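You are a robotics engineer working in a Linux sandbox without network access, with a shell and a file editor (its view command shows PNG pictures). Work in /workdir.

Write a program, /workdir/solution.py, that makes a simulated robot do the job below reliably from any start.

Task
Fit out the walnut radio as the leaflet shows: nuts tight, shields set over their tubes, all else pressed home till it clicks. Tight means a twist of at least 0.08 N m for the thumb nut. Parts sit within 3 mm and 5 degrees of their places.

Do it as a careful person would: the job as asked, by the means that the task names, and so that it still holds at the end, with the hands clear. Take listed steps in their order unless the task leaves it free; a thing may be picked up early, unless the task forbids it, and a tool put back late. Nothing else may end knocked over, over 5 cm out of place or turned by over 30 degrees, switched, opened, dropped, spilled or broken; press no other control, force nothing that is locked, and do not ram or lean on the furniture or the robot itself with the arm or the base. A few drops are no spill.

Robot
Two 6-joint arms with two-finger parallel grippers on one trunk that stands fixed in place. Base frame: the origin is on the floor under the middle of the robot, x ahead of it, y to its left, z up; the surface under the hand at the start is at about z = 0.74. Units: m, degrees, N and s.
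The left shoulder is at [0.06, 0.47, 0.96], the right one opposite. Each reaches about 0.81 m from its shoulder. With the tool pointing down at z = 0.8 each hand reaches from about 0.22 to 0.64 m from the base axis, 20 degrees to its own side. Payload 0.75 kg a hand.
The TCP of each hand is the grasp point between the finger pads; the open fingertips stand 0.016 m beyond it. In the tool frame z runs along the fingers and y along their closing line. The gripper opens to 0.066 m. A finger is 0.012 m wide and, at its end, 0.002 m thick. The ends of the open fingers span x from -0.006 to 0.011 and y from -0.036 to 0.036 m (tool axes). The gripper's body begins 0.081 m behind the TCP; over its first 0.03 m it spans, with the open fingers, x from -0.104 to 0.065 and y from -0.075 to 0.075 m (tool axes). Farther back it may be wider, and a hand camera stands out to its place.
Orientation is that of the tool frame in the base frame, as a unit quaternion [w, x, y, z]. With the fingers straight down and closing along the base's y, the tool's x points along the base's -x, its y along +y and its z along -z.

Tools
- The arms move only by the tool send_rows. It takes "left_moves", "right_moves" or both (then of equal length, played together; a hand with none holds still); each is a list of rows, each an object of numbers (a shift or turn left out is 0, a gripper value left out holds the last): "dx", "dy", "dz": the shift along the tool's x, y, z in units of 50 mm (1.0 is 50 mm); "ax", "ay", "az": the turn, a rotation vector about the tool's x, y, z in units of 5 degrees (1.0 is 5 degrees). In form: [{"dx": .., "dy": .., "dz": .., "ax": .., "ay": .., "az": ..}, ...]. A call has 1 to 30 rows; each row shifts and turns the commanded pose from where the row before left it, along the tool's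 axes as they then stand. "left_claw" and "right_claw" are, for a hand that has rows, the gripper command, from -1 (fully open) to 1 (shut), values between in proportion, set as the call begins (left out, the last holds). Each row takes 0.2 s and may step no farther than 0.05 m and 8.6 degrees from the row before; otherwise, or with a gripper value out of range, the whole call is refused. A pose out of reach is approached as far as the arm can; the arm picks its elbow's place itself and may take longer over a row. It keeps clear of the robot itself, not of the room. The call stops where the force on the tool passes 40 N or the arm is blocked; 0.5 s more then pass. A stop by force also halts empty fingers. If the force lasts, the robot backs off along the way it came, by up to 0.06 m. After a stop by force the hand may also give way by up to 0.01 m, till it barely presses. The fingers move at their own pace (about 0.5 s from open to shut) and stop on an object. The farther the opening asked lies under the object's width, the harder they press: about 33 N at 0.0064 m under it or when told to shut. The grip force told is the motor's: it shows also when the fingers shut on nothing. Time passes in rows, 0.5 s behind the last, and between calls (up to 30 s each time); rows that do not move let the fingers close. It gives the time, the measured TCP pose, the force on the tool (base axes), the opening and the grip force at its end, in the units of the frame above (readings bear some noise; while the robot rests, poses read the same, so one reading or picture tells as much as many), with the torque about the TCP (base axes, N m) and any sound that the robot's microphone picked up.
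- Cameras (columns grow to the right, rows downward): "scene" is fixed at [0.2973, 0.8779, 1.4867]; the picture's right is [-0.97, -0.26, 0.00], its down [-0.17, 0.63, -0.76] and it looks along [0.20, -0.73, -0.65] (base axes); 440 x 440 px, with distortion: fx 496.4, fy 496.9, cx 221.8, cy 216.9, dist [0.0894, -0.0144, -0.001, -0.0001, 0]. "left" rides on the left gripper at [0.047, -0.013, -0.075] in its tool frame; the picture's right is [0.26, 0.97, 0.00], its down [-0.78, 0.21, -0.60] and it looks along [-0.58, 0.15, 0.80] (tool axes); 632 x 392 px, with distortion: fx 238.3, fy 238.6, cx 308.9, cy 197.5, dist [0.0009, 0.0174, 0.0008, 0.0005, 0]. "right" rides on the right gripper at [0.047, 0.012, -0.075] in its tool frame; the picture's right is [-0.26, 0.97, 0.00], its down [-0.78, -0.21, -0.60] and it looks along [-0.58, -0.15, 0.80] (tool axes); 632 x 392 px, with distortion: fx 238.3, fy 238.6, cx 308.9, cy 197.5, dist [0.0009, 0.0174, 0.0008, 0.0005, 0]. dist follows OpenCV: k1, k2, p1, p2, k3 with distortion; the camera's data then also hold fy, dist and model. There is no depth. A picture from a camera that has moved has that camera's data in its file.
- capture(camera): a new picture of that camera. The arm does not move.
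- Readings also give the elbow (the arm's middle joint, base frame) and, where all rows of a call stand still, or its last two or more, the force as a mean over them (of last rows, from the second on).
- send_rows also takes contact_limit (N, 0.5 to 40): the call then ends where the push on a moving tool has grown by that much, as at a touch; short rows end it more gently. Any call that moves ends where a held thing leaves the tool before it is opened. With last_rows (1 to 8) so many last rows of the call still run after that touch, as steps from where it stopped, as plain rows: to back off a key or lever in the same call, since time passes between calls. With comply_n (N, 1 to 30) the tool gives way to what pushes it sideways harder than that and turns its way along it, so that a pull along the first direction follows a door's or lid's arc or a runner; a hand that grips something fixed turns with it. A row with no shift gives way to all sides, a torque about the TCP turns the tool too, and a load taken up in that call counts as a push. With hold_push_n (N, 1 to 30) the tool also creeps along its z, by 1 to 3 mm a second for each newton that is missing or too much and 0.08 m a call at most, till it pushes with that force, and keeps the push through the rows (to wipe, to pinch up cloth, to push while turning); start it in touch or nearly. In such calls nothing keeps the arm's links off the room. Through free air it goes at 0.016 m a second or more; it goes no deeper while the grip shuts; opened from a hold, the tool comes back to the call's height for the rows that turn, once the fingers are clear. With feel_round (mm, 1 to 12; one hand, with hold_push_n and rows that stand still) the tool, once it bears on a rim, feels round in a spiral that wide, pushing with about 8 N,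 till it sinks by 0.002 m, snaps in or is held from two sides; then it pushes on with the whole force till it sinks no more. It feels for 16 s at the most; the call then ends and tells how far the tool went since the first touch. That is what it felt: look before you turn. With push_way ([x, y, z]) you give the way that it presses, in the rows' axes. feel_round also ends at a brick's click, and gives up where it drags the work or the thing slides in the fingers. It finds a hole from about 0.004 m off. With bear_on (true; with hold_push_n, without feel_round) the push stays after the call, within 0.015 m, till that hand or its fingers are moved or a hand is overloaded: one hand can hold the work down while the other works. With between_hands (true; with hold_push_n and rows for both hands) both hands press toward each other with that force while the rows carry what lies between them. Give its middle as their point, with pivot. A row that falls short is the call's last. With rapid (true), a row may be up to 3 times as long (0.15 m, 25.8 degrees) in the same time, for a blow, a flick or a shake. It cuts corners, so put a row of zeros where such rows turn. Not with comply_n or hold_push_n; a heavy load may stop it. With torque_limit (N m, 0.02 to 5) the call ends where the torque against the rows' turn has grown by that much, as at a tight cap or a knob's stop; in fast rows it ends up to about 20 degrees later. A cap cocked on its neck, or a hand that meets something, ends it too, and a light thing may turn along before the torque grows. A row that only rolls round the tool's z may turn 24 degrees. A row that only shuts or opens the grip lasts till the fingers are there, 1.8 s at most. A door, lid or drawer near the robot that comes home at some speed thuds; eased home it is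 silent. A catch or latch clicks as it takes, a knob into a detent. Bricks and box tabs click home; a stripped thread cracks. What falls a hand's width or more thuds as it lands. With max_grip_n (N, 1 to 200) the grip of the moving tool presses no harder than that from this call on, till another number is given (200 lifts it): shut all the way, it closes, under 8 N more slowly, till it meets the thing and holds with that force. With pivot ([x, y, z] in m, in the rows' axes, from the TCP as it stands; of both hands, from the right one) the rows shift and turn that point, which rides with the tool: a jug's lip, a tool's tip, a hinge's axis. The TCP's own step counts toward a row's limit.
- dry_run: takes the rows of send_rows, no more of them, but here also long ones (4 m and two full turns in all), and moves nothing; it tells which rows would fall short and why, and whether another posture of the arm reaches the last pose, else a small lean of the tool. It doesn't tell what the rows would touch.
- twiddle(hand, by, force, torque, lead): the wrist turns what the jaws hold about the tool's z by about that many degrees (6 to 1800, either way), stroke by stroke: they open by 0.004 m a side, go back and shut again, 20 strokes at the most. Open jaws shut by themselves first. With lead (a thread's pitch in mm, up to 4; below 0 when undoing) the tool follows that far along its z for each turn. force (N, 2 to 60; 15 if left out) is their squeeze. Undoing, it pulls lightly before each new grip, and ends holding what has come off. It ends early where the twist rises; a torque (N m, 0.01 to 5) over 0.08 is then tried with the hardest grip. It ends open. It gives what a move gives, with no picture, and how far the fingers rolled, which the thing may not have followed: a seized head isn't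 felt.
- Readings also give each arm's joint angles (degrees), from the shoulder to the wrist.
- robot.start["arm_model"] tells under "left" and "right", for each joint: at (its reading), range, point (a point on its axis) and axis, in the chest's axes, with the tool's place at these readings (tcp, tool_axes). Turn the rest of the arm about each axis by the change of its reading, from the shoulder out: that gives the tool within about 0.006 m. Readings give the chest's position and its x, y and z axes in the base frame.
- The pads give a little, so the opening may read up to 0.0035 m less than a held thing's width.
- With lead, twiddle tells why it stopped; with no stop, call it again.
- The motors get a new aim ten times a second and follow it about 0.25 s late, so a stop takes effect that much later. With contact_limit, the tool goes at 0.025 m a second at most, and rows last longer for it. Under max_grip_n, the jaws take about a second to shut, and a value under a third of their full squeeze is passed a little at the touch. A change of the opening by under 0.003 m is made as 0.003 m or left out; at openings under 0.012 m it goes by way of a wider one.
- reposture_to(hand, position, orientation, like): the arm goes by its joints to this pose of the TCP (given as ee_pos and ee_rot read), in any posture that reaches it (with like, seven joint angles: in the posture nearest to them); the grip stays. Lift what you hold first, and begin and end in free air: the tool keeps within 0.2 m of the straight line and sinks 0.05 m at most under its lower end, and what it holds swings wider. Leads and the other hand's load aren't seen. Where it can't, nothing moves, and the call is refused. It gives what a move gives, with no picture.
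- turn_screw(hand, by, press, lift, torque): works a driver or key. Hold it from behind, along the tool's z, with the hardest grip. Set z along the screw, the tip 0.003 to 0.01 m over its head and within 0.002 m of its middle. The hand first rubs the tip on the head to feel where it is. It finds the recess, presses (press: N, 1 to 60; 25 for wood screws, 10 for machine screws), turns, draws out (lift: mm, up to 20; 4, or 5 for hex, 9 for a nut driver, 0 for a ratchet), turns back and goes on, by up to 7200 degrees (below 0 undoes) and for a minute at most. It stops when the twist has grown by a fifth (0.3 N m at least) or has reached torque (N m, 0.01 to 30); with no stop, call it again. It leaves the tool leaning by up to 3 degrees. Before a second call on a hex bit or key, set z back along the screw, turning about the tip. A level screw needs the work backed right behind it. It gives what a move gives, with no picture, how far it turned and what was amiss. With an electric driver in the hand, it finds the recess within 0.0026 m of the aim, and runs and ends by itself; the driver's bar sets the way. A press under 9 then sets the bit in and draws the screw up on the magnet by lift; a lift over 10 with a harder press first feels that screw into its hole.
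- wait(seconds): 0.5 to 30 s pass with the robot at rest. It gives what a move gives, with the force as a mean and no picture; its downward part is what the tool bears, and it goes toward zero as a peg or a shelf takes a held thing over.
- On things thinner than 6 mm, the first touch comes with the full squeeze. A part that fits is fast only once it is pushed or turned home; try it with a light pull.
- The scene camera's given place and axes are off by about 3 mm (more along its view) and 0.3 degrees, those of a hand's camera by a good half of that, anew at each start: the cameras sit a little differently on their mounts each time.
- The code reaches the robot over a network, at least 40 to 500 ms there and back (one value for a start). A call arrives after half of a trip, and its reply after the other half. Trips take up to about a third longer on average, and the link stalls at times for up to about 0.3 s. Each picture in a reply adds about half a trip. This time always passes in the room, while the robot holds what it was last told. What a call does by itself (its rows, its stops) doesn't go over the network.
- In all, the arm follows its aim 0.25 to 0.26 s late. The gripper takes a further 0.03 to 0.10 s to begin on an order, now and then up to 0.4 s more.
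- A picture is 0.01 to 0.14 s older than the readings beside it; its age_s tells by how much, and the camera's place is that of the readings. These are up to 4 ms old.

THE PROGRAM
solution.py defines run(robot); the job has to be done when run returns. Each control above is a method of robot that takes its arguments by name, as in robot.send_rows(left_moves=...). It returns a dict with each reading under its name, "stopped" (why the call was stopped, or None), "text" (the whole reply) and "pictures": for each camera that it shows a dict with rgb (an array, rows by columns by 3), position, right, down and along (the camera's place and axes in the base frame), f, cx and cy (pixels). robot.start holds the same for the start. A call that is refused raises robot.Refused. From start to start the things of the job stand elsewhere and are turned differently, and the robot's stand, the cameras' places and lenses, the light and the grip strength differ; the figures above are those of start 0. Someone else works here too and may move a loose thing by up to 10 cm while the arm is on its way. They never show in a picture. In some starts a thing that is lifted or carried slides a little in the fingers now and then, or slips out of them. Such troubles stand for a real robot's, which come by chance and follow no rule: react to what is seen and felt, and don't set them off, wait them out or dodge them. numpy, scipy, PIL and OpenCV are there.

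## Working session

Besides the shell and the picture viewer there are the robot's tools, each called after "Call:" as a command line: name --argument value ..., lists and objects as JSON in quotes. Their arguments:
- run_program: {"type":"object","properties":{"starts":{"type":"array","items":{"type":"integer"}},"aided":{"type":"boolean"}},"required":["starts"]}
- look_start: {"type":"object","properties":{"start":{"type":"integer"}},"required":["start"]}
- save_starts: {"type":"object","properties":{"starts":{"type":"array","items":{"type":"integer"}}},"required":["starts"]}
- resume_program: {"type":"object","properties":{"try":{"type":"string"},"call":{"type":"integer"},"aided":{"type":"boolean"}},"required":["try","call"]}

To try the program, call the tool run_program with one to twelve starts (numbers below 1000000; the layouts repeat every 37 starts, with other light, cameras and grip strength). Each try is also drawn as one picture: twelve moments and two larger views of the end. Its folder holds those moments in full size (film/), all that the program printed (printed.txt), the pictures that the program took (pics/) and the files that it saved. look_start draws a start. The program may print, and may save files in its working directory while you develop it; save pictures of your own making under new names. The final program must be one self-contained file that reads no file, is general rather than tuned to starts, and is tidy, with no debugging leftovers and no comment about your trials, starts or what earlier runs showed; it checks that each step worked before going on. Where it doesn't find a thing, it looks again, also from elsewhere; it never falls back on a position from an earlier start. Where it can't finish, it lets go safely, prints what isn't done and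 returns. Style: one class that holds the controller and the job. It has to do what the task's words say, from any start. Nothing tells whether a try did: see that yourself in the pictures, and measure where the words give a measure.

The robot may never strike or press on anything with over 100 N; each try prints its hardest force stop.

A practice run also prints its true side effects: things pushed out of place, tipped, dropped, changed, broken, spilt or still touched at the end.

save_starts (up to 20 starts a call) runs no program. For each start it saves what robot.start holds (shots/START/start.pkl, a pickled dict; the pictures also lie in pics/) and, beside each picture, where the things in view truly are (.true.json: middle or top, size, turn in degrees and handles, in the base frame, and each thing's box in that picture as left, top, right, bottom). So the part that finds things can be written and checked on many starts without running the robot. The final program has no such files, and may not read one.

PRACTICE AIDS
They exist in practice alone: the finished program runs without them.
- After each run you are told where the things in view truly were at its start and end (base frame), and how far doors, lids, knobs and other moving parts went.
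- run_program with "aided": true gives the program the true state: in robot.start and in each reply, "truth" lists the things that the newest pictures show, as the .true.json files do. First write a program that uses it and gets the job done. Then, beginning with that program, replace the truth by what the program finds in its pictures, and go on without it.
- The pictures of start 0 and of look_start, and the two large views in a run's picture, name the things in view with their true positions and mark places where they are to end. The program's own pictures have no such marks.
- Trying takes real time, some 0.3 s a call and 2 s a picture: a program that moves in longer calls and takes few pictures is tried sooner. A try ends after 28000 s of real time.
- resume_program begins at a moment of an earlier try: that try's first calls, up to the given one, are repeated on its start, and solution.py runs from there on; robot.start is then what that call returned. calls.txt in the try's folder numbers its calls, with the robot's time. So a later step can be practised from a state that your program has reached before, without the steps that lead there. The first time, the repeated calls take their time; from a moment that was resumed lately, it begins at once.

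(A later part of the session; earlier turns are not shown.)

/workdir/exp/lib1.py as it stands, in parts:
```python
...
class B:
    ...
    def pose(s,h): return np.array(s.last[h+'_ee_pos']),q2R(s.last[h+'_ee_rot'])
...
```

View /workdir/v/a.png

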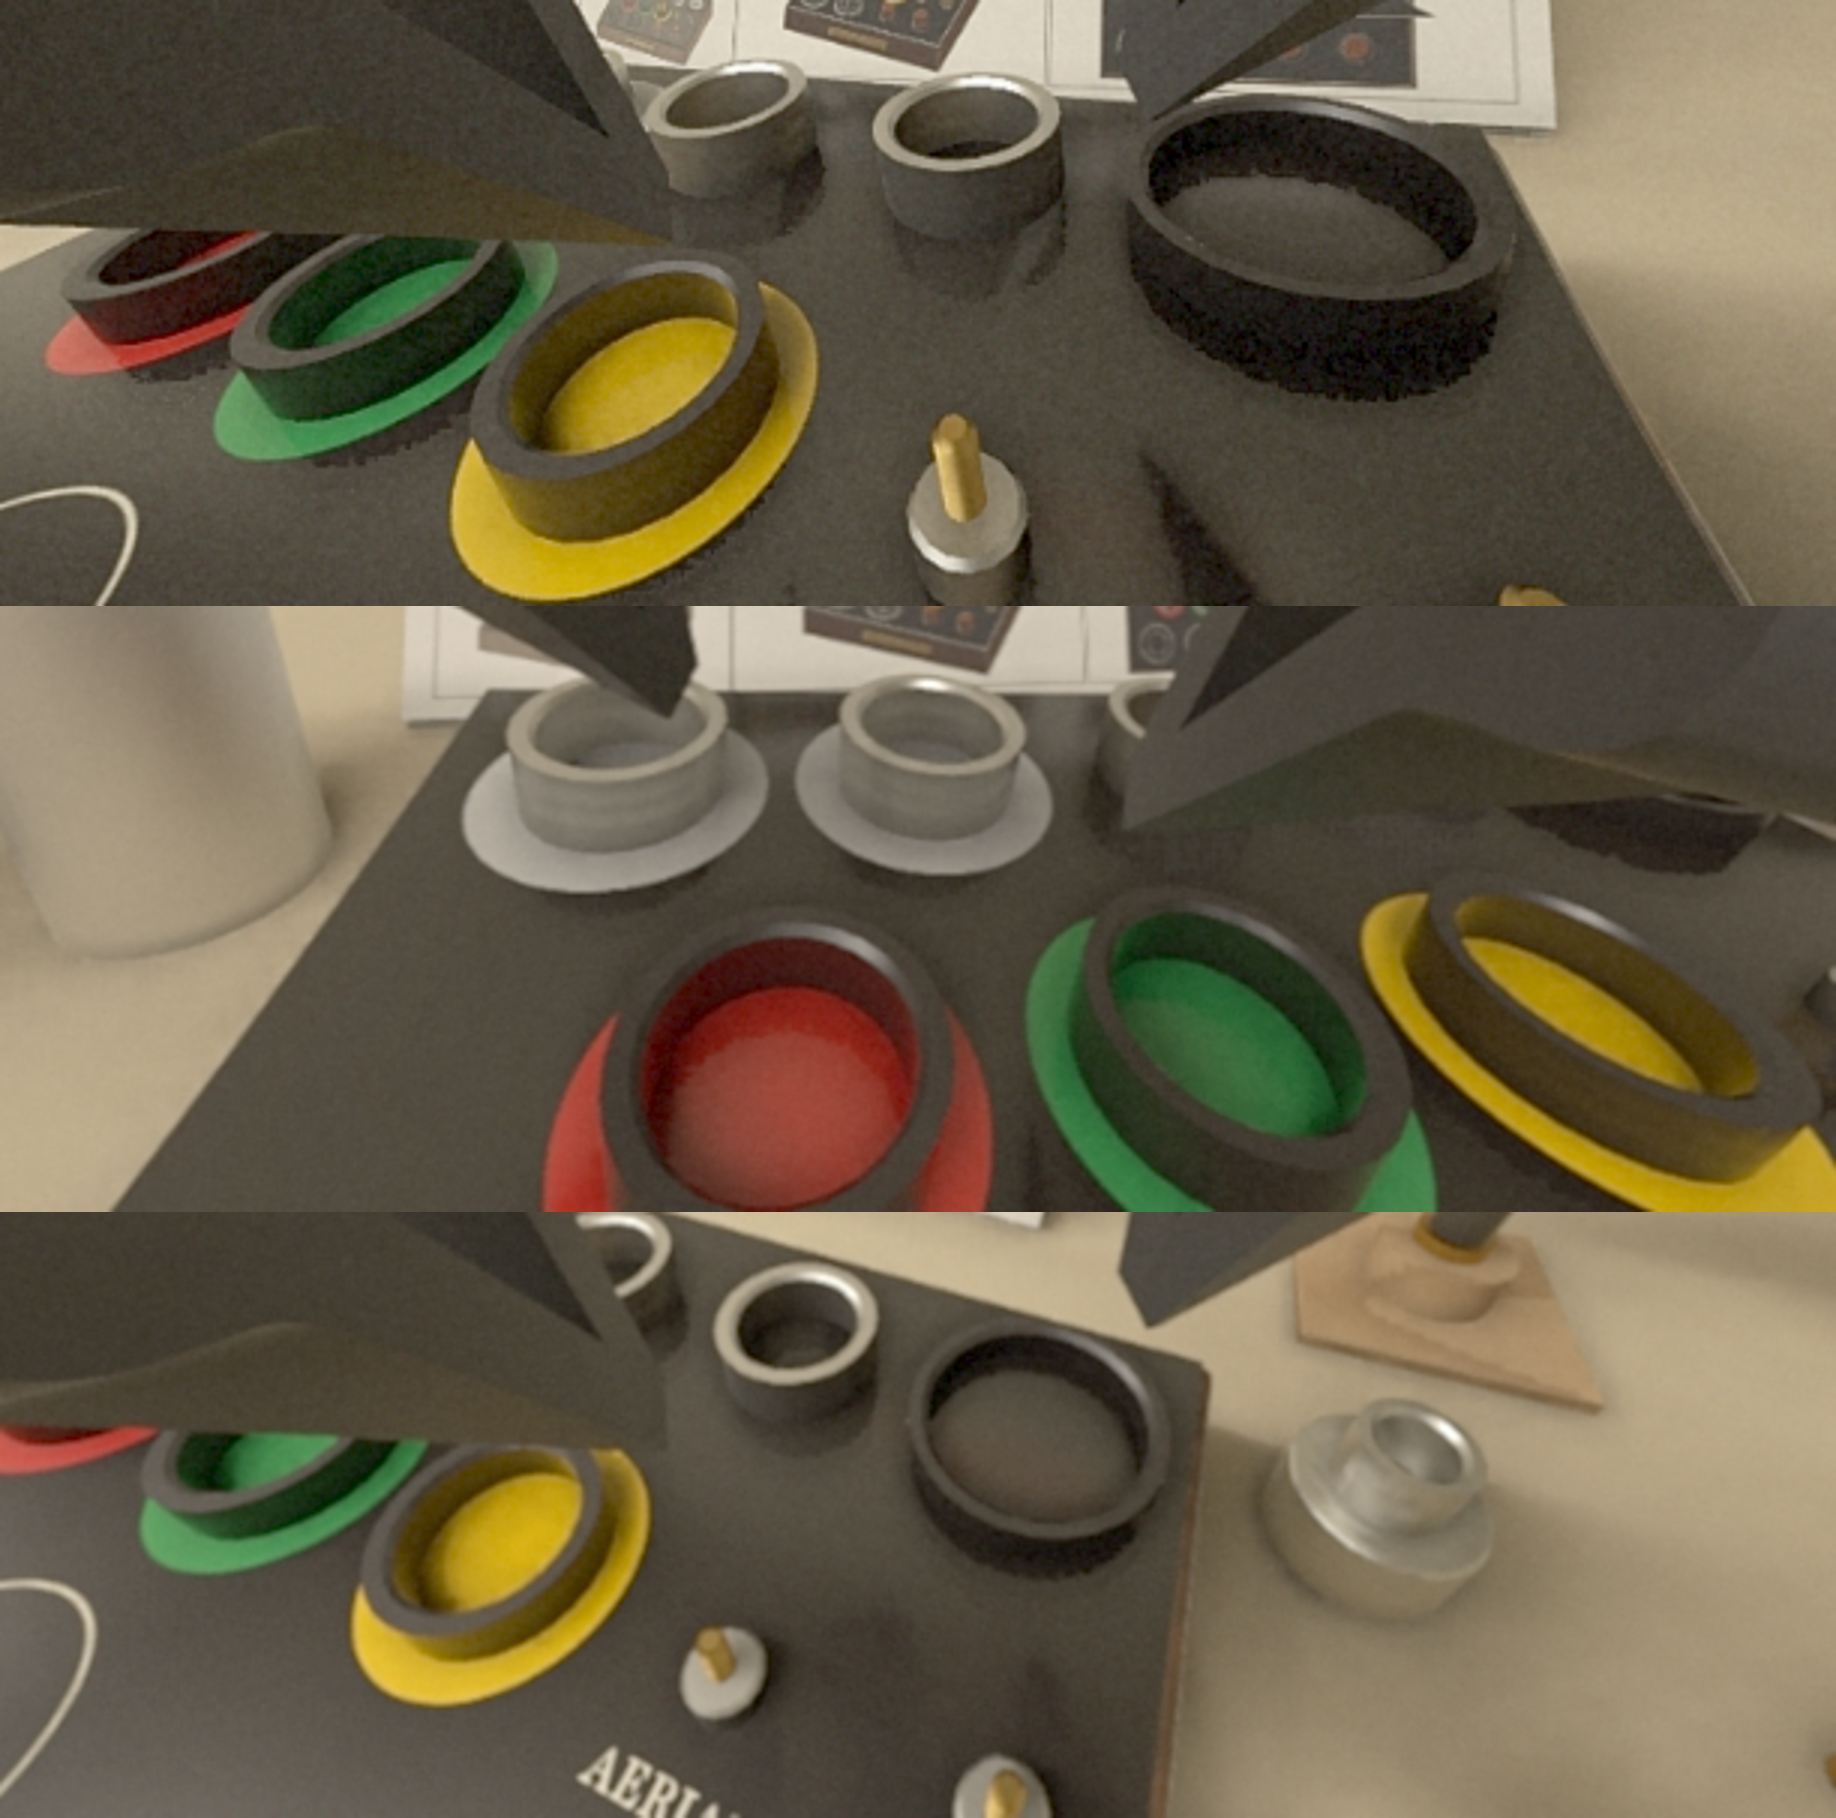

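```bash
cd /workdir; cat > vis.py <<'E'
import numpy as np, cv2, pickle, glob
from scipy.spatial.transform import Rotation as Rot
np.set_printoptions(precision=4,suppress=True,linewidth=200)
def q2R(q): return Rot.from_quat([q[1],q[2],q[3],q[0]]).as_matrix()
def expm(v): return Rot.from_rotvec(v).as_matrix()
def logm(R): return Rot.from_matrix(R).as_rotvec()
def ortho_(R):
    u,_,v=np.linalg.svd(R); return u@v
class Cam:
    def __init__(s,p):
        s.p=np.array(p['position'],float); s.R=ortho_(np.array([p['right'],p['down'],p['along']],float).T)
        s.f=np.array([p['f'],p['fy']]); s.c=np.array([p['cx'],p['cy']]); s.d=np.array(p['dist'],float)
        s.rgb=p['rgb']; s.img=cv2.GaussianBlur(p['rgb'].astype(np.float32),(0,0),0.6); s.h,s.w=s.rgb.shape[:2]
    def pix(s,C):
        z=np.maximum(C[...,2],1e-3); x=np.clip(C[...,0]/z,-2,2); y=np.clip(C[...,1]/z,-2,2)
        r2=x*x+y*y; k1,k2,p1,p2,_=s.d; rr=np.minimum(r2,2.6); g=1+k1*rr+k2*rr*rr
        return np.stack([x*g+2*p1*x*y+p2*(r2+2*x*x),y*g+p1*(r2+2*y*y)+2*p2*x*y],-1)*s.f+s.c
    def proj(s,X,pose=None):
        p,R=pose or (s.p,s.R); return s.pix((X-p)@R)
    def sample(s,uv,img=None):
        img=s.img if img is None else img
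        sh=uv.shape[:-1]; u=uv.reshape(-1,uv.shape[-2],2).astype(np.float32) if uv.ndim>2 else uv[None].astype(np.float32)
        o=cv2.remap(img,u[...,0],u[...,1],cv2.INTER_CUBIC if img.ndim==3 else cv2.INTER_NEAREST,borderMode=cv2.BORDER_REPLICATE)
        return o.reshape(*sh,*img.shape[2:])
    def ray(s,uv,pose=None):
        p,R=pose or (s.p,s.R)
        K=np.array([[s.f[0],0,s.c[0]],[0,s.f[1],s.c[1]],[0,0,1]])
        u=cv2.undistortPoints(np.array(uv,float).reshape(-1,1,2),K,s.d).reshape(-1,2)
        d=np.c_[u,np.ones(len(u))]@R.T
        return d/np.linalg.norm(d,axis=1,keepdims=True)
def load(f):
    d=pickle.load(open(f,'rb')); c=Cam(d['pic']); c.name=f; c.hand=d['cam']; c.state=d['state']; c.cmd=d['cmd']; c.truth=d.get('truth'); return c
def circle(c,r,n,sign=1):
    a=np.arange(n)*2*np.pi/n; N=np.c_[np.cos(a),np.sin(a),0*a]
    return np.array(c)+r*N, np.c_[-N[:,1],N[:,0],0*a], -sign*N
def hidden(X,o,cups):
    "cups: x,y,r_in,r_out,z0,z1"
    h=np.zeros(len(X),bool); d=o-X
    for x,y,ri,ro,z0,z1 in cups:
        t0=np.clip((z0-X[:,2])/d[:,2],0,1); t1=np.clip((z1-X[:,2])/d[:,2],0,1)
        q=X[:,:2]-[x,y]; tt=np.clip(-(q*d[:,:2]).sum(1)/(d[:,:2]**2).sum(1),t0,t1)
        rr=lambda t:np.linalg.norm(q+t[:,None]*d[:,:2],axis=1)
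        h|=(t1>t0+1e-6)&(rr(tt)<ro)&(np.maximum(rr(t0),rr(t1))>ri)
    return h
def search(cam,uv,n,W,ridge,R,thr=3.):
    "returns offset along n, strength"
    s=np.arange(-R-2,R+2.01,0.5); t=np.c_[-n[:,1],n[:,0]]
    P=sum(cam.sample(uv[:,None]+s[None,:,None]*n[:,None]+k*t[:,None]) for k in(-1,0,1))/3
    I=(P*W[:,None]).sum(2)
    g=np.where(ridge[:,None],(I[:,4:-4]-np.maximum(I[:,:-8],I[:,8:])*0-0.5*(I[:,:-8]+I[:,8:])),(I[:,5:-3]-I[:,3:-5]))
    ss=s[4:-4]
    pk=(g[:,1:-1]>=g[:,:-2])&(g[:,1:-1]>g[:,2:])
    sc=np.where(pk,g[:,1:-1]*np.exp(-0.5*(ss[1:-1]/R)**2),0)
    k=sc.argmax(1)+1; i=np.arange(len(uv))
    a,b,c=g[i,k-1],g[i,k],g[i,k+1]
    off=ss[k]+0.5*np.clip(0.5*(a-c)/np.minimum(a-2*b+c,-1e-6),-1,1)
    return off,np.where(sc.max(1)>thr,b,0)
def normals(cam,pose,X,T,N):
    uv=cam.proj(X,pose); t=cam.proj(X+1e-4*T,pose)-uv; n=np.c_[-t[:,1],t[:,0]]; n/=np.linalg.norm(n,axis=1,keepdims=True)+1e-12
    n*=np.sign(((cam.proj(X+1e-4*N,pose)-uv)*n).sum(1)+1e-12)[:,None]
    return uv,n
def inview(cam,pose,X,uv):
    ok=(((X-pose[0])@pose[1])[:,2]>0.02)&(uv>3).all(1)&(uv<[cam.w-4,cam.h-4]).all(1)
    return ok&(cam.sample(uv,cam.mask)==0)
def bump(pose,d): return pose[0]+d[:3],expm(d[3:])@pose[1]
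E
cat > cal1.py <<'E'
from vis import *
from scipy.optimize import least_squares
P=dict(zp=0.795,xt=0.070,xc=0.003,xd=-0.064,yt0=.125,yt1=.062,yt2=-.002,yt3=-.064,yc0=.093,yc1=.03,yc2=-.033,yd0=.116,yd1=.04,yd2=-.046,yd3=-.112,
 rg=.028,rc=.028,rd=.031,rk=.018,ht=.016,rto=.0185,rti=.0145,hc=.012,rco=.021,rci=.017,hx=.105,hy=.16,hxf=.105,hyr=.16,zg=0.0)
GREY=np.ones(3)/3; COL=[np.array([1,-.5,-.2]),np.array([-.5,1,0]),np.array([.6,.6,-.6])]
def model(P):
    E=[];z=P['zp']
    def add(name,g,w,ridge=False): n=len(g[0]); E.append((*g,np.tile(w,(n,1)),np.full(n,ridge),np.full(n,name,dtype='U8')))
    for i in range(4): add('d%d'%i,circle([P['xd'],P['yd%d'%i],z],P['rd'] if i<2 else P['rk'],60 if i<2 else 40),GREY,True)
    for i in range(3):
        add('c%d'%i,circle([P['xc'],P['yc%d'%i],z+P['zg']],P['rc'],60),COL[i])
        add('cb%d'%i,circle([P['xc'],P['yc%d'%i],z+P['zg']],P['rco'],40,-1),COL[i])
        add('ci%d'%i,circle([P['xc'],P['yc%d'%i],z+P['zg']],P['rci'],40),COL[i])
    for i in range(2): add('g%d'%i,circle([P['xt'],P['yt%d'%i],z+P['zg']],P['rg'],60),GREY)
    for i in range(2,4):
        add('to%d'%i,circle([P['xt'],P['yt%d'%i],z+P['ht']],P['rto'],40),GREY)
        add('ti%d'%i,circle([P['xt'],P['yt%d'%i],z+P['ht']],P['rti'],40,-1),GREY)
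    cups=[(P['xt'],P['yt%d'%i],P['rti']+.0007,P['rto']+.001,z+.001,z+P['ht']-.0001) for i in range(4)]
    cups+=[(P['xc'],P['yc%d'%i],P['rci']+.0003,P['rco']-.0003,z+.001,z+P['hc']) for i in range(3)]
    return [np.concatenate(a) for a in zip(*E)],cups
def match(cam,pose,M,cups,R):
    X,T,N,W,ridge,nm=M
    uv,n=normals(cam,pose,X,T,N)
    ok=inview(cam,pose,X,uv)&~hidden(X,pose[0],cups)
    idx=np.where(ok)[0]
    if len(idx)<5: return idx,uv[idx],n[idx],np.zeros(len(idx))
    off,st=search(cam,uv[idx],n[idx],W[idx],ridge[idx],R)
    cam.nvis=len(idx)
    g=st>0; idx=idx[g]
    return idx,uv[idx]+off[g,None]*n[idx],n[idx],st[g]
def fit(cam,pose,M,cups,Rs=(12,8,5,3,2)):
    for R in Rs:
        idx,q,n,st=match(cam,pose,M,cups,R)
        if len(idx)<20: return pose,0,9
        X=M[0][idx]
        for it in range(4):
            f=lambda p:((cam.proj(X,p)-q)*n).sum(1)
            r=f(pose); J=np.array([(f(bump(pose,e*1e-5))-r)/1e-5 for e in np.eye(6)]).T
            w=1/(1+(r/(R/4))**2)*np.minimum(st/15,1)
            d=-np.linalg.solve(J.T@(J*w[:,None])+np.diag([1e4]*3+[1e2]*3),J.T@(w*r)); pose=bump(pose,d)
    r=f(pose); return pose,(np.abs(r)<0.7).sum()/cam.nvis,np.median(np.abs(r))
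def coarse(cam,pose,M,cups):
    X,T,N,W,ridge,nm=M; best=(0,None)
    for i in range(3):
        pass
    I=cam.img; f=np.stack([np.clip(I[...,0]-I[...,1]*1.3,0,40),np.clip(I[...,1]-I[...,0],0,20)*2,np.clip(I[...,1]-I[...,2]*2.5,0,40),np.clip(60-I.mean(2),0,20)],-1)
    f[cam.mask>0]=0
    f=cv2.GaussianBlur(f,(0,0),2)
    pts=[np.array([[P['xc']+r*np.cos(a),P['yc%d'%i]+r*np.sin(a),P['zp']] for a in np.arange(12)*.5236 for r in(.008,.025)]) for i in range(3)]
    for a in np.radians(np.arange(-8,8.1,.7)):
      for b in np.radians(np.arange(-8,8.1,.7)):
        p=(pose[0],pose[1]@expm([a,b,0])); sc=0
        for i in range(3):
            uv=cam.proj(pts[i],p).round().astype(int); k=(uv>=0).all(1)&(uv<[cam.w,cam.h]).all(1)
            sc+=f[uv[k,1],uv[k,0],i].sum()
        if sc>best[0]: best=(sc,p)
    return best[1] or pose
def draw(cam,pose,M,cups,s=2):
    im=cv2.resize(((cam.rgb/255.)**.6*255).astype('uint8'),None,fx=s,fy=s,interpolation=cv2.INTER_CUBIC)
    X=M[0]; uv=cam.proj(X,pose); ok=inview(cam,pose,X,uv)&~hidden(X,pose[0],cups)
    for u in uv[ok]: cv2.circle(im,tuple(np.round(((u+.5)*s-.5)*16).astype(int)),12,(0,255,255),-1,cv2.LINE_AA,4)
    return im[::-1,::-1,::-1]
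if __name__=='__main__':
    cams=[load(f) for f in sorted(glob.glob('runs/005_start1/p0*.pkl'))]
    for h in('left','right'):
        S=np.array([c.img.mean(2) for c in cams if c.hand==h]); m=(np.percentile(S,92,0)<62).astype('uint8')
        m=cv2.dilate(cv2.morphologyEx(m,cv2.MORPH_OPEN,np.ones((5,5))),np.ones((11,11))); cv2.imwrite(f'v/mask_{h}.png',m*255)
        for c in cams:
            if c.hand==h: c.mask=m
    M,cups=model(P); o=np.array([.492,.038,0])
    for c in cams:
        c.pose0=(c.p-o,c.R); c.pose,c.q,c.e=fit(c,coarse(c,c.pose0,M,cups),M,cups)
    print(np.round([c.q for c in cams],2))
    pickle.dump([c.pose for c in cams],open('poses1.pkl','wb'))
    ims=[draw(cams[k],cams[k].pose,M,cups,1.5) for k in(1,5,38,40)]
    cv2.imwrite('v/a.png',np.vstack([np.hstack(ims[:2]),np.hstack(ims[2:])]))
E
time python3 cal1.py
```

```text
[0.78 0.6  0.76 0.58 0.74 0.73 0.59 0.06 0.62 0.75 0.64 0.46 0.57 0.73 0.69 0.66 0.63 0.57 0.63 0.68 0.63 0.67 0.67 0.15 0.65 0.68 0.68 0.67 0.16 0.68 0.71 0.63 0.54 0.65 0.61 0.64 0.21 0.75 0.73
 0.68 0.64 0.15 0.6  0.6  0.3  0.67 0.71 0.2  0.68 0.35 0.59 0.76 0.73 0.63 0.66 0.75 0.24 0.68 0.72 0.16 0.23 0.46 0.68 0.6  0.7  0.53 0.19 0.69 0.23 0.61 0.62 0.71]
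real	0m18.450s
user	0m17.292s
sys	0m1.092s
```

View /workdir/v/a.png

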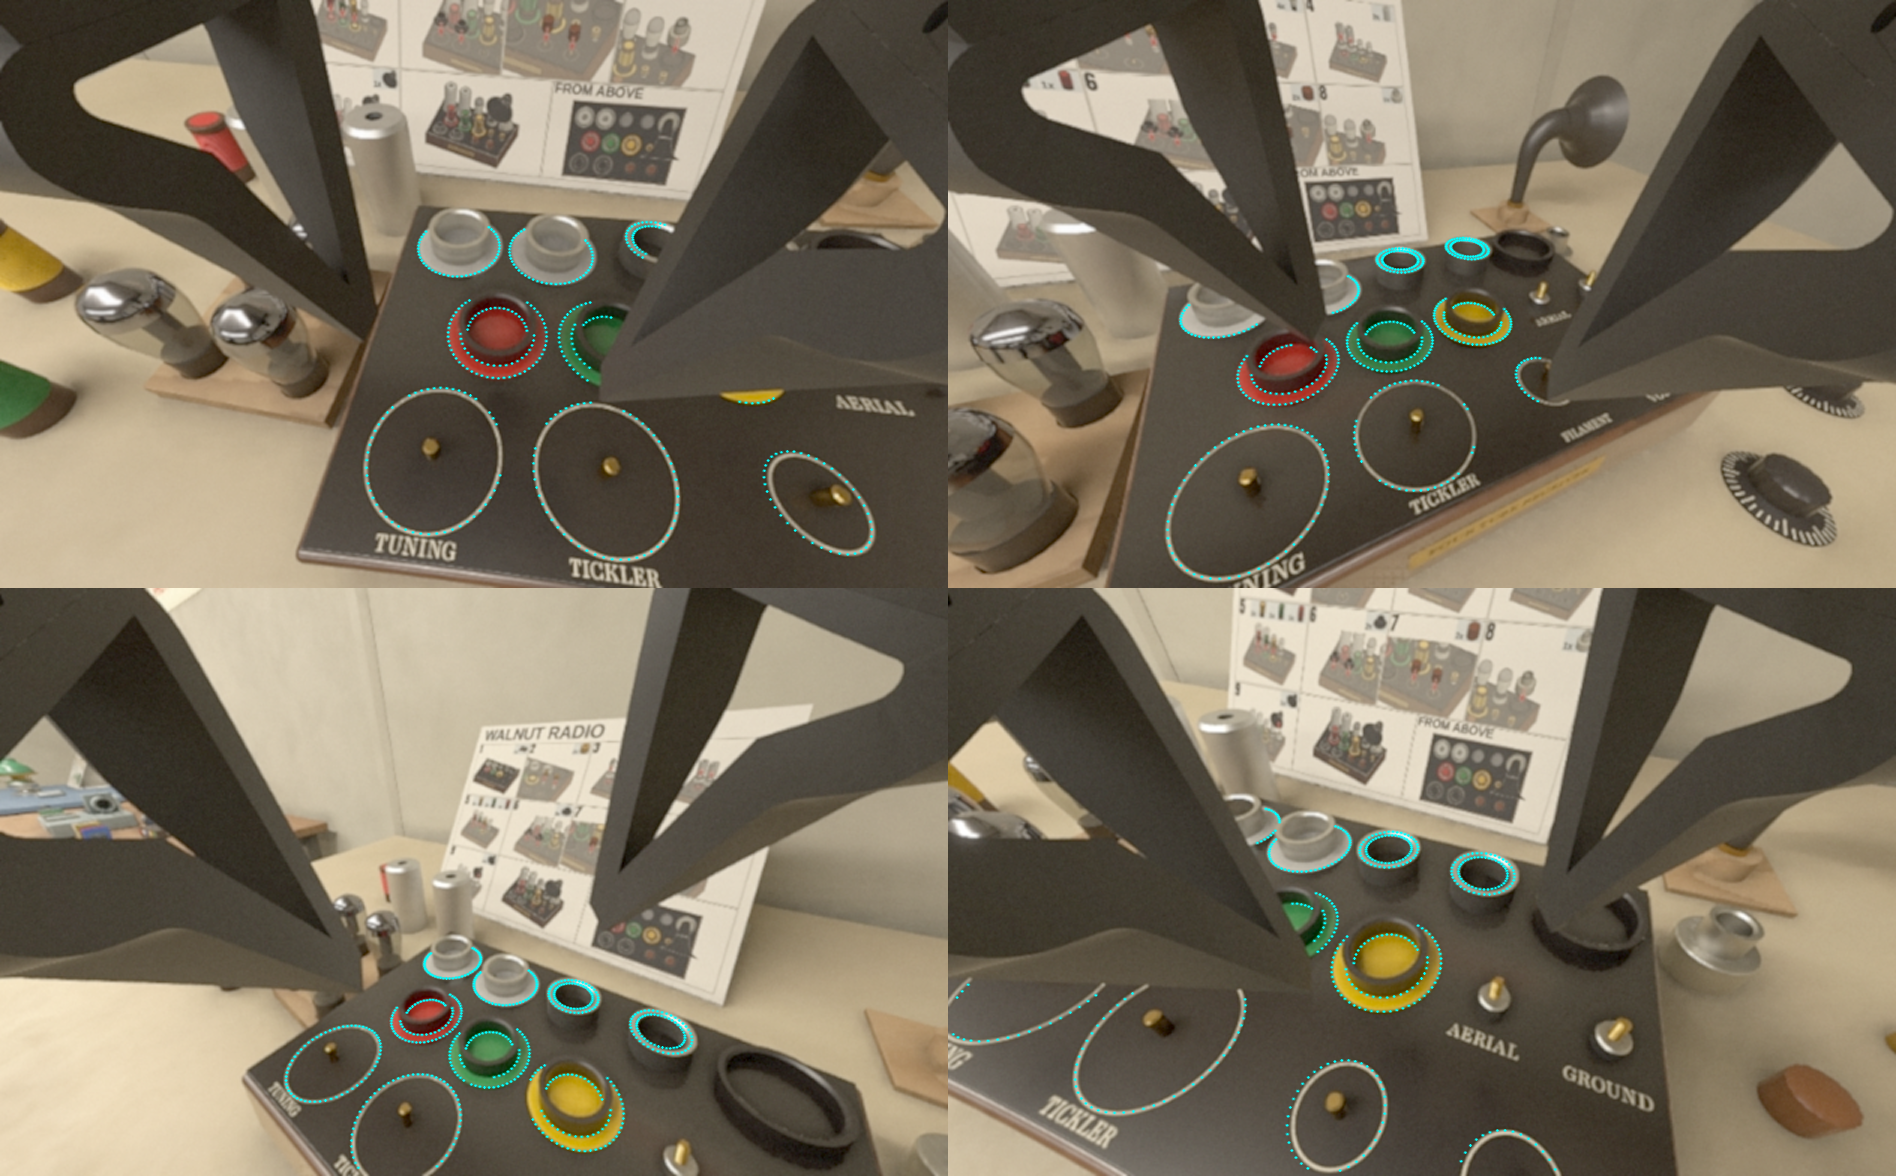

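```bash
cd /workdir; cat > cal2.py <<'E'
from cal1 import *
import cal1
P.update(xn=.003,yn0=-.09,yn1=-.14,hw=.010,rw=.007,xh=.07,yh=-.126,hh=.014,rho=.029,rhi=.025,hx=.106,hy=.161,hxf=.106,hyr=.161,hc=.014,rci2=.017,rco2=.021,xt2=.07,yk=0)
m0=cal1.model
def line(a,b,N,n):
    X=np.linspace(a,b,n); return X,np.tile((np.array(b)-a)/np.linalg.norm(np.array(b)-a),(n,1)),np.tile(np.array(N,float),(n,1))
def model(P):
    M,cups=m0(P); E=[tuple(M)]; z=P['zp']
    def add(name,g,w,ridge=False): n=len(g[0]); E.append((*g,np.tile(w,(n,1)),np.full(n,ridge),np.full(n,name,dtype='U8')))
    add('back',line([P['hx'],-.15,z],[P['hx'],.15,z],[1,0,0],50),GREY)
    add('left',line([-.1,P['hy'],z],[.1,P['hy'],z],[0,1,0],40),np.array([1,0,-.5]))
    add('right',line([-.1,-P['hyr'],z],[.1,-P['hyr'],z],[0,-1,0],40),np.array([1,0,-.5]))
    add('front',line([-P['hxf'],-.15,z],[-P['hxf'],.15,z],[-1,0,0],50),np.array([1,0,-.5]))
    for i in range(2): add('w%d'%i,circle([P['xn'],P['yn%d'%i],z+P['hw']],P['rw'],24),GREY)
    add('hi',circle([P['xh'],P['yh'],z+P['hh']],P['rhi'],60,-1),GREY*2)
    add('ho',circle([P['xh'],P['yh'],z+P['hh']],P['rho'],60),GREY*2)
    for i in range(3):
        add('cti%d'%i,circle([P['xc'],P['yc%d'%i],z+P['hc']],P['rci2'],40),np.array(COL[i]))
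    cups+=[(P['xh'],P['yh'],P['rhi'],P['rho'],z,z+P['hh']-.0002)]
    cups=[(*c[:5],c[5]-.0001) for c in cups]
    return [np.concatenate(a) for a in zip(*E)],cups
def getcams():
    cams=[load(f) for f in sorted(glob.glob('runs/005_start1/p0*.pkl'))]
    for c,p in zip(cams,pickle.load(open('poses1.pkl','rb'))):
        c.mask=cv2.imread(f'v/mask_{c.hand}.png',0); c.pose=p; c.pose0=(c.p-[.492,.038,0],c.R)
    return cams
if __name__=='__main__':
  cams=getcams()
  free=[k for k in P if k not in('zp','xt','yt0','yt3','zg','rco2','xt2','yk')]
  for rnd,R in enumerate((5,4,3,3,2,2,2)):
    M,cups=model(P)
    for c in cams:
        c.pose,c.q,c.e=fit(c,c.pose,M,cups,(R,))
        if c.q<0.45 and rnd in(2,4):
            g=[d for d in cams if d.hand==c.hand and d.q>.55]
            dR=Rot.from_matrix([d.pose0[1].T@d.pose[1] for d in g]).mean().as_matrix(); dp=np.mean([d.pose0[1].T@(d.pose[0]-d.pose0[0]) for d in g],0)
            c.pose,c.q,c.e=fit(c,(c.pose0[0]+c.pose0[1]@dp,c.pose0[1]@dR),M,cups)
    good=[c for c in cams if c.q>0.45]
    for c in good: c.m=match(c,c.pose,M,cups,R)
    for it in range(3):
        X=model(P)[0][0]; dX=[(model({**P,k:P[k]+1e-5})[0][0]-X)/1e-5 for k in free]
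        H=np.eye(len(free))*1e2; g=np.zeros(len(free)); S=[]
        for c in good:
            idx,q,n,st=c.m
            f=lambda p,X_:((c.proj(X_,p)-q)*n).sum(1)
            r=f(c.pose,X[idx]); A=np.array([(f(bump(c.pose,e*1e-5),X[idx])-r)/1e-5 for e in np.eye(6)]).T
            G=np.array([(f(c.pose,X[idx]+e*1e-5)-r)/1e-5 for e in np.eye(3)]).T
            Bm=np.array([(G*d[idx]).sum(1) for d in dX]).T
            w=1/(1+(r/(R/4))**2)*np.minimum(st/15,1)
            AA=np.linalg.inv(A.T@(A*w[:,None])); AB=A.T@(Bm*w[:,None]); Ar=A.T@(w*r)
            H+=Bm.T@(Bm*w[:,None])-AB.T@AA@AB; g+=Bm.T@(w*r)-AB.T@AA@Ar; S.append((AA,AB,Ar)); c.r=r
        d=-np.linalg.solve(H,g)
        for k,v in zip(free,d): P[k]+=v
        for c,(AA,AB,Ar) in zip(good,S): c.pose=bump(c.pose,-AA@(Ar+AB@d))
    print(rnd,len(good),np.mean([c.q for c in good]),np.median(np.abs(np.concatenate([c.r for c in good]))))
  print({k:round(float(v)*1e3,2) for k,v in P.items()})
  nm=np.concatenate([M[5][c.m[0]] for c in good]); r=np.concatenate([c.r for c in good])
  print({str(k):(int((nm==k).sum()),round(float(np.median(r[nm==k])),2),round(float(np.median(np.abs(r[nm==k]))),2)) for k in np.unique(nm)})
  pickle.dump((P,[(c.pose,c.q) for c in cams]),open('poses2.pkl','wb'))
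  M,cups=model(P)
  ims=[draw(cams[k],cams[k].pose,M,cups,1.5) for k in(1,11,50,40)]
  cv2.imwrite('v/a.png',np.vstack([np.hstack(ims[:2]),np.hstack(ims[2:])]))
E
time python3 cal2.py
```

```text
0 40 0.4989624912934302 0.19697996189151773
1 60 0.7466106250964476 0.19852105989799174
2 72 0.7649625277969788 0.1813962749184092
3 72 0.785213442096202 0.17194456253826773
4 72 0.8062595770434506 0.15386285768564845
5 72 0.8238382194441021 0.1488536321980536
6 72 0.8263090097780742 0.14797576133697743
{'zp': 795.0, 'xt': 70.0, 'xc': 2.86, 'xd': -64.31, 'yt0': 125.0, 'yt1': 61.91, 'yt2': -0.92, 'yt3': -64.0, 'yc0': 94.61, 'yc1': 31.54, 'yc2': -31.55, 'yd0': 118.13, 'yd1': 41.75, 'yd2': -44.76, 'yd3': -110.81, 'rg': 28.72, 'rc': 27.73, 'rd': 30.18, 'rk': 16.94, 'ht': 15.52, 'rto': 19.66, 'rti': 14.93, 'hc': 10.96, 'rco': 20.95, 'rci': 17.08, 'hx': 108.86, 'hy': 163.23, 'hxf': 105.42, 'hyr': 161.18, 'zg': 0.0, 'xn': -1.35, 'yn0': -88.33, 'yn1': -139.27, 'hw': 7.23, 'rw': 7.17, 'xh': 69.43, 'yh': -125.8, 'hh': 9.27, 'rho': 28.4, 'rhi': 24.83, 'rci2': 16.99, 'rco2': 21.0, 'xt2': 70.0, 'yk': 0.0}
{'back': (1889, 0.03, 0.12), 'c0': (1936, 0.05, 0.14), 'c1': (2146, 0.0, 0.1), 'c2': (2314, 0.06, 0.11), 'cb0': (907, 0.06, 0.2), 'cb1': (1000, 0.03, 0.14), 'cb2': (1063, 0.06, 0.12), 'ci0': (747, 0.0, 0.16), 'ci1': (848, 0.0, 0.15), 'ci2': (961, 0.09, 0.18), 'cti0': (1133, -0.02, 0.2), 'cti1': (935, -0.01, 0.19), 'cti2': (1570, 0.03, 0.17), 'd0': (2040, 0.03, 0.07), 'd1': (2290, -0.02, 0.05), 'd2': (1476, -0.01, 0.05), 'd3': (1075, 0.04, 0.08), 'front': (731, 0.08, 0.49), 'g0': (1822, 0.03, 0.1), 'g1': (2272, 0.03, 0.09), 'hi': (2475, 0.07, 0.27), 'ho': (1844, -0.02, 0.31), 'left': (1101, 0.07, 0.18), 'right': (927, 0.01, 0.17), 'ti2': (2401, 0.1, 0.32), 'ti3': (2193, 0.09, 0.31), 'to2':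 (2281, -0.05, 0.32), 'to3': (2048, -0.05, 0.33), 'w0': (1088, 0.05, 0.19), 'w1': (791, 0.08, 0.19)}
real	0m20.897s
user	0m26.784s
sys	0m0.671s
```

View /workdir/v/a.png

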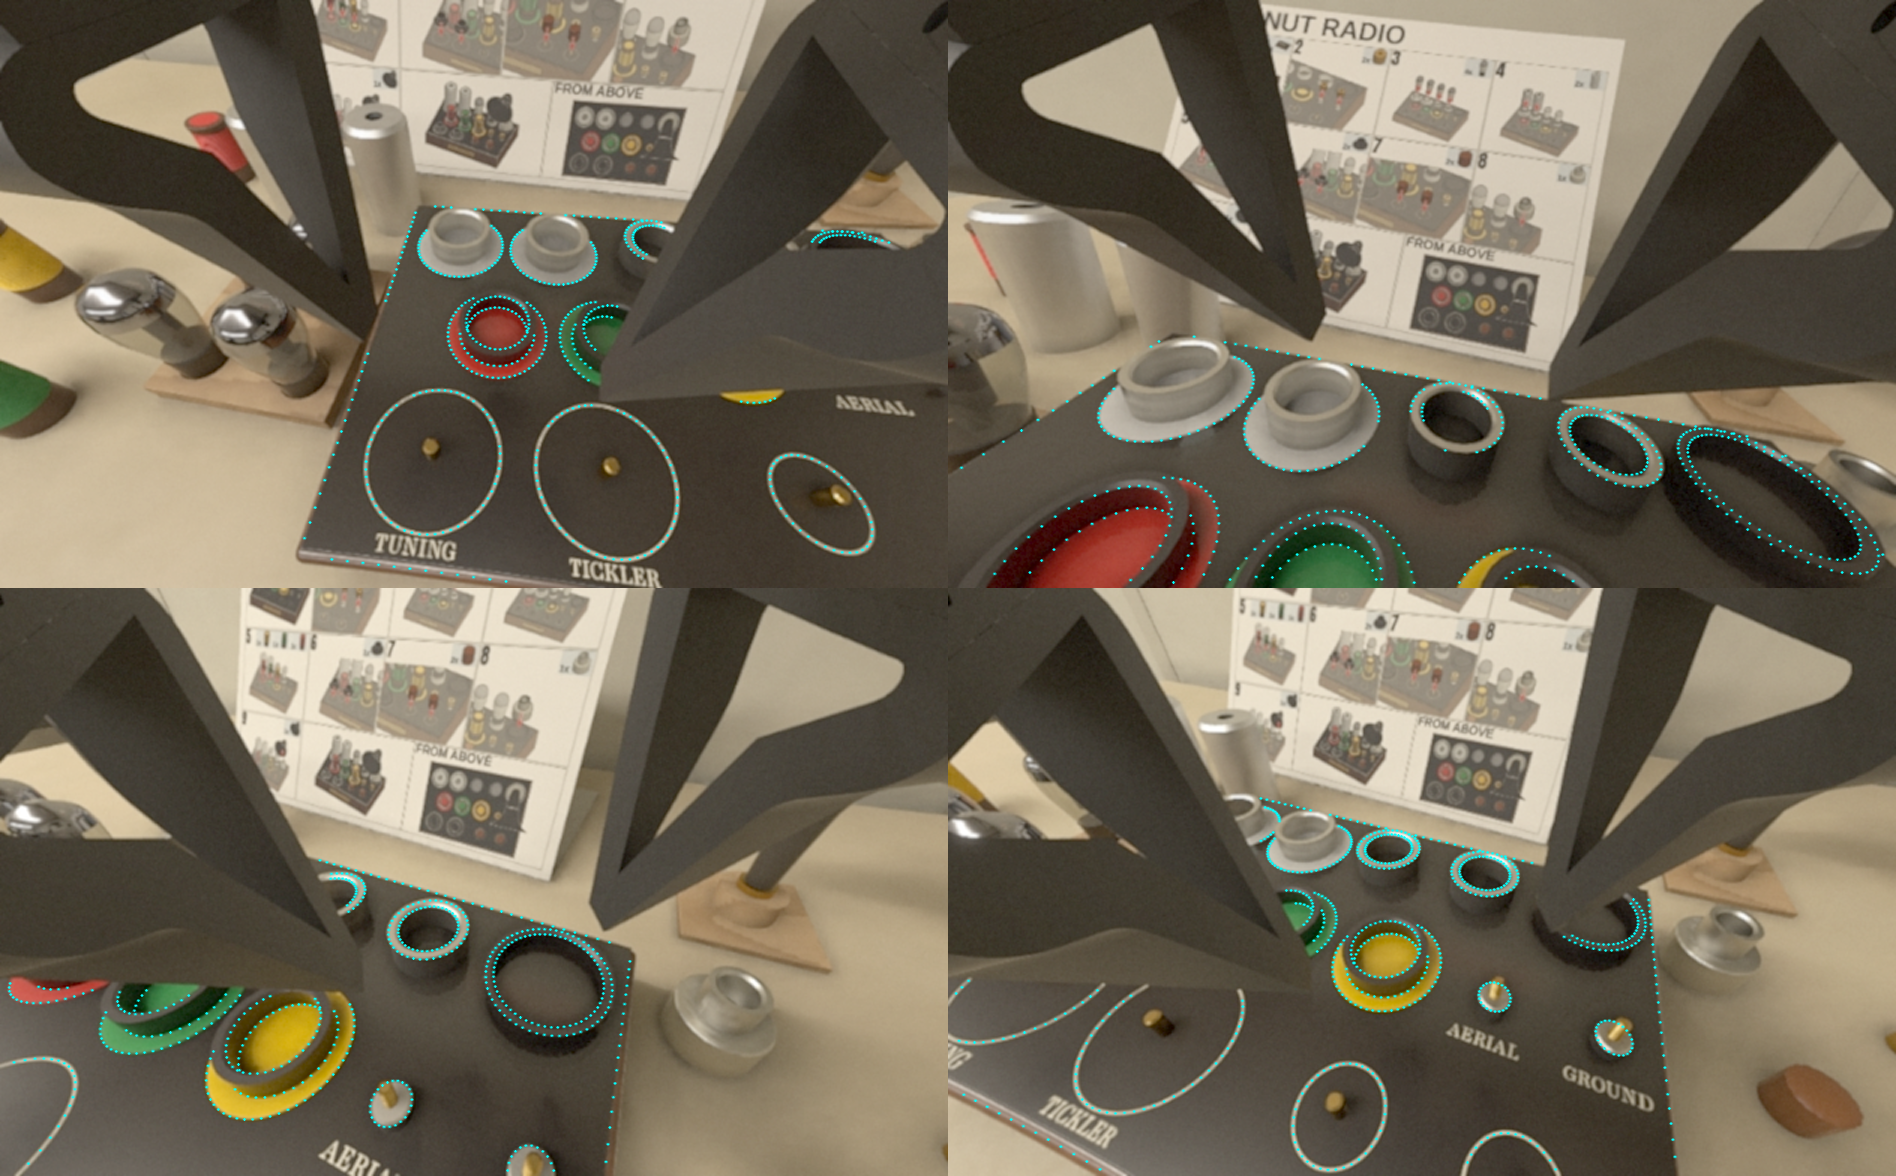

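```bash
cd /workdir; cat > cal3.py <<'E'
from cal2 import *
P0,poses=pickle.load(open('poses2.pkl','rb'))
P=dict(zp=.795,xt=.068,xc=.002,xd=-.064,yt0=.122,yt1=.06,yt2=-.002,yt3=-.064,yc0=.092,yc1=.03,yc2=-.032,yd0=.115,yd1=.04,yd2=-.045,yd3=-.11,rg=.02825,rc=.0273,rd=.0297,rk=.01666,ht=.0153,rto=.0193,rti=.0147,hc=.0108,rco=.0206,rci=.0168,hx=.1062,hy=.1596,hxf=.1045,hyr=.1595,zg=0,xn=-.002,yn0=-.088,yn1=-.138,hw=.0071,rw=.00705,xh=.068,yh=-.125,hh=.0091,rho=.0279,rhi=.0244,rci2=.0167)
def get():
    cams=getcams(); M,cups=model(P)
    for c,(p,q) in zip(cams,poses):
        pp=(p[0]-[.0009,.001,.795])*.9835+[0,0,.795]
        c.pose,c.q,c.e=fit(c,(pp,p[1]),M,cups,(3,2,2))
    return cams
if __name__=='__main__':
    cams=get()
    out=[]
    for c in cams:
        h=c.hand; p=np.array(c.state[h+'_ee_pos']); R=q2R(c.state[h+'_ee_rot'])
        cp=R.T@(c.p-p); cR=R.T@c.R
        out.append(dict(h=h,q=np.array(c.state[h+'_joint angles']),p=p,R=R,cp=c.p,cR=c.R,tp=c.pose[0]+[.492,.038,0],tR=c.pose[1],F=c.state[h+'_ft_force'],cmd=c.cmd[h],qq=c.q))
        Rt=c.pose[1]@c.R.T@R; pt=c.pose[0]+[.492,.038,0]-Rt@cp
        if len(out)%36<14: print(h[0],np.round(out[-1]['q'][[0,1,3,4,5,6]]).astype(int),'dp',np.round((pt-p)*1e3,1),'dRw',np.round(np.degrees(logm(Rt@R.T)),1),'dRtool',np.round(np.degrees(logm(R.T@Rt)),1),round(c.q,2), np.round(cp*1e3,1))
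    pickle.dump(out,open('arm1.pkl','wb'))
E
python3 cal3.py
```

```text
l [ 41  22 101 -28  31  46] dp [ 4.2  1.6 -6.2] dRw [-0.8  0.7  1.2] dRtool [ 0.2  0.4 -1.5] 0.86 [ 47.7 -13.2 -75.5]
l [43 33 72 -3 73 34] dp [ 2.1  0.2 -5.6] dRw [-0.9  0.7  0.7] dRtool [ 1.   0.6 -0.8] 0.84 [ 48.2 -13.7 -75.9]
l [ 51  18  91 -20  60  58] dp [ 2.3  1.2 -6.3] dRw [-0.9  0.8  0.9] dRtool [ 0.5  0.8 -1.1] 0.88 [ 48.  -12.  -75.8]
l [55 38 54  1 63 -4] dp [ 1.6  1.6 -5. ] dRw [-1.1  0.9  0.4] dRtool [ 1.  -0.4 -0.9] 0.8 [ 46.6 -13.7 -75.7]
l [ 56  20  88 -30  54  60] dp [ 2.5  1.7 -6.3] dRw [-0.9  0.9  0.9] dRtool [ 0.4  0.7 -1.3] 0.87 [ 47.6 -12.5 -75.6]
l [50 22 91 -5 50 12] dp [ 2.7  0.6 -5.8] dRw [-0.9  0.7  0.9] dRtool [ 0.8  0.  -1.2] 0.84 [ 47.3 -13.2 -75.7]
l [37 45 40  0 99 13] dp [ 1.7  0.5 -5.6] dRw [-1.   0.6  0.3] dRtool [ 1.2  0.2 -0.2] 0.93 [ 47.4 -13.1 -76. ]
l [40 29 85 -3 48  6] dp [ 3.1  0.5 -5.8] dRw [-1.   0.7  0.9] dRtool [ 0.9 -0.  -1.3] 0.91 [ 48.  -13.2 -75. ]
l [ 58  34  77 -24  54  59] dp [ 2.4  1.4 -6.6] dRw [-0.8  0.9  0.9] dRtool [ 0.5  0.8 -1.2] 0.85 [ 47.2 -13.  -75.5]
l [40 25 76 -1 84  6] dp [ 2.1  0.2 -6. ] dRw [-1.   0.6  0.6] dRtool [ 1.2 -0.  -0.5] 0.87 [ 47.9 -13.4 -76.1]
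l [ 46  46  57   0  74 -15] dp [ 1.7  0.4 -5.5] dRw [-1.   0.7  0.7] dRtool [ 1.1 -0.5 -0.7] 0.82 [ 46.1 -13.1 -75.3]
l [ 49  47  56 -24  58  51] dp [ 2.7  1.1 -6.6] dRw [-1.   1.   0.9] dRtool [ 0.6  0.9 -1.3] 0.65 [ 47.1 -13.2 -75.6]
l [43 40 71 -2 70 24] dp [ 2.  -0.1 -5.9] dRw [-0.8  0.7  0.8] dRtool [ 1.   0.4 -0.8] 0.84 [ 48.  -13.1 -75.9]
l [ 39  36  71   7  46 -15] dp [ 3.   0.6 -5.2] dRw [-1.2  0.6  0.8] dRtool [ 0.8 -0.5 -1.3] 0.83 [ 46.8 -13.8 -75.9]
r [ 53  27  87 -16  50  49] dp [ 4.6 -1.  -7.2] dRw [-3.2 -1.4  4.9] dRtool [ 1.4 -0.6 -5.8] 0.73 [ 47.4  12.5 -74.5]
r [ 44  27  85   6  51 -20] dp [ 3.  -0.6 -8.6] dRw [-2.2 -1.9  5.2] dRtool [ 1.   1.  -5.8] 0.79 [ 45.4  12.8 -76.3]
r [55 28 72 -7 50 13] dp [ 4.   0.2 -8. ] dRw [-3.2 -2.7  4.4] dRtool [ 1.3  0.3 -5.9] 0.81 [ 46.4  12.4 -75. ]
r [ 63  55  34 -16  78  52] dp [ 5.4 -1.1 -7.4] dRw [-3.1 -1.6  4.4] dRtool [ 1.7 -0.9 -5.2] 0.86 [ 46.2  13.4 -75.4]
r [49 48 48 -4 75 19] dp [ 4.7 -1.  -8.2] dRw [-2.3 -1.4  4.8] dRtool [ 1.8 -0.1 -5.2] 0.86 [ 47.3  13.4 -75.9]
r [ 53  20  83 -27  54  52] dp [ 4.2 -0.5 -5.9] dRw [-4.1 -1.6  4.2] dRtool [ 1.3 -0.8 -6. ] 0.8 [ 47.2  12.3 -75.1]
r [ 53  33  73 -10  64  44] dp [ 4.7 -1.6 -7.5] dRw [-2.7 -1.3  5. ] dRtool [ 1.7 -0.7 -5.5] 0.87 [ 47.   13.3 -75.5]
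r [45 43 53  0 80  3] dp [ 4.2 -1.1 -8.1] dRw [-2.  -1.1  4.9] dRtool [ 1.8  0.5 -5.1] 0.79 [ 46.9  12.7 -75.8]
r [ 49  34  77 -11  46  24] dp [ 3.8 -0.5 -7.7] dRw [-3.3 -1.9  4.8] dRtool [ 1.5 -0.  -5.9] 0.84 [ 47.   12.8 -75.1]
r [56 51 38 -2 84 12] dp [ 4.6 -0.8 -8.5] dRw [-2.  -1.6  4.7] dRtool [ 1.9  0.2 -5. ] 0.85 [ 46.2  12.8 -75.9]
r [ 48  24  80 -11  49  22] dp [ 4.2  0.1 -7.2] dRw [-3.6 -2.   4.5] dRtool [ 1.4  0.1 -6. ] 0.83 [ 47.8  12.6 -74.4]
r [55 51 35 -6 63 11] dp [ 5.1  0.4 -7.9] dRw [-3.1 -2.6  4. ] dRtool [ 1.4  0.3 -5.5] 0.78 [ 46.1  12.6 -75.7]
r [ 55  27  76 -18  56  43] dp [ 4.6 -0.4 -7.3] dRw [-3.5 -1.9  4.5] dRtool [ 1.5 -0.6 -5.8] 0.85 [ 47.2  12.4 -75.9]
r [ 42  23  87  14  44 -28] dp [ 2.3  0.7 -8.6] dRw [-2.6 -2.5  4.9] dRtool [ 0.7  1.1 -6. ] 0.78 [ 47.7  13.2 -75.2]
```

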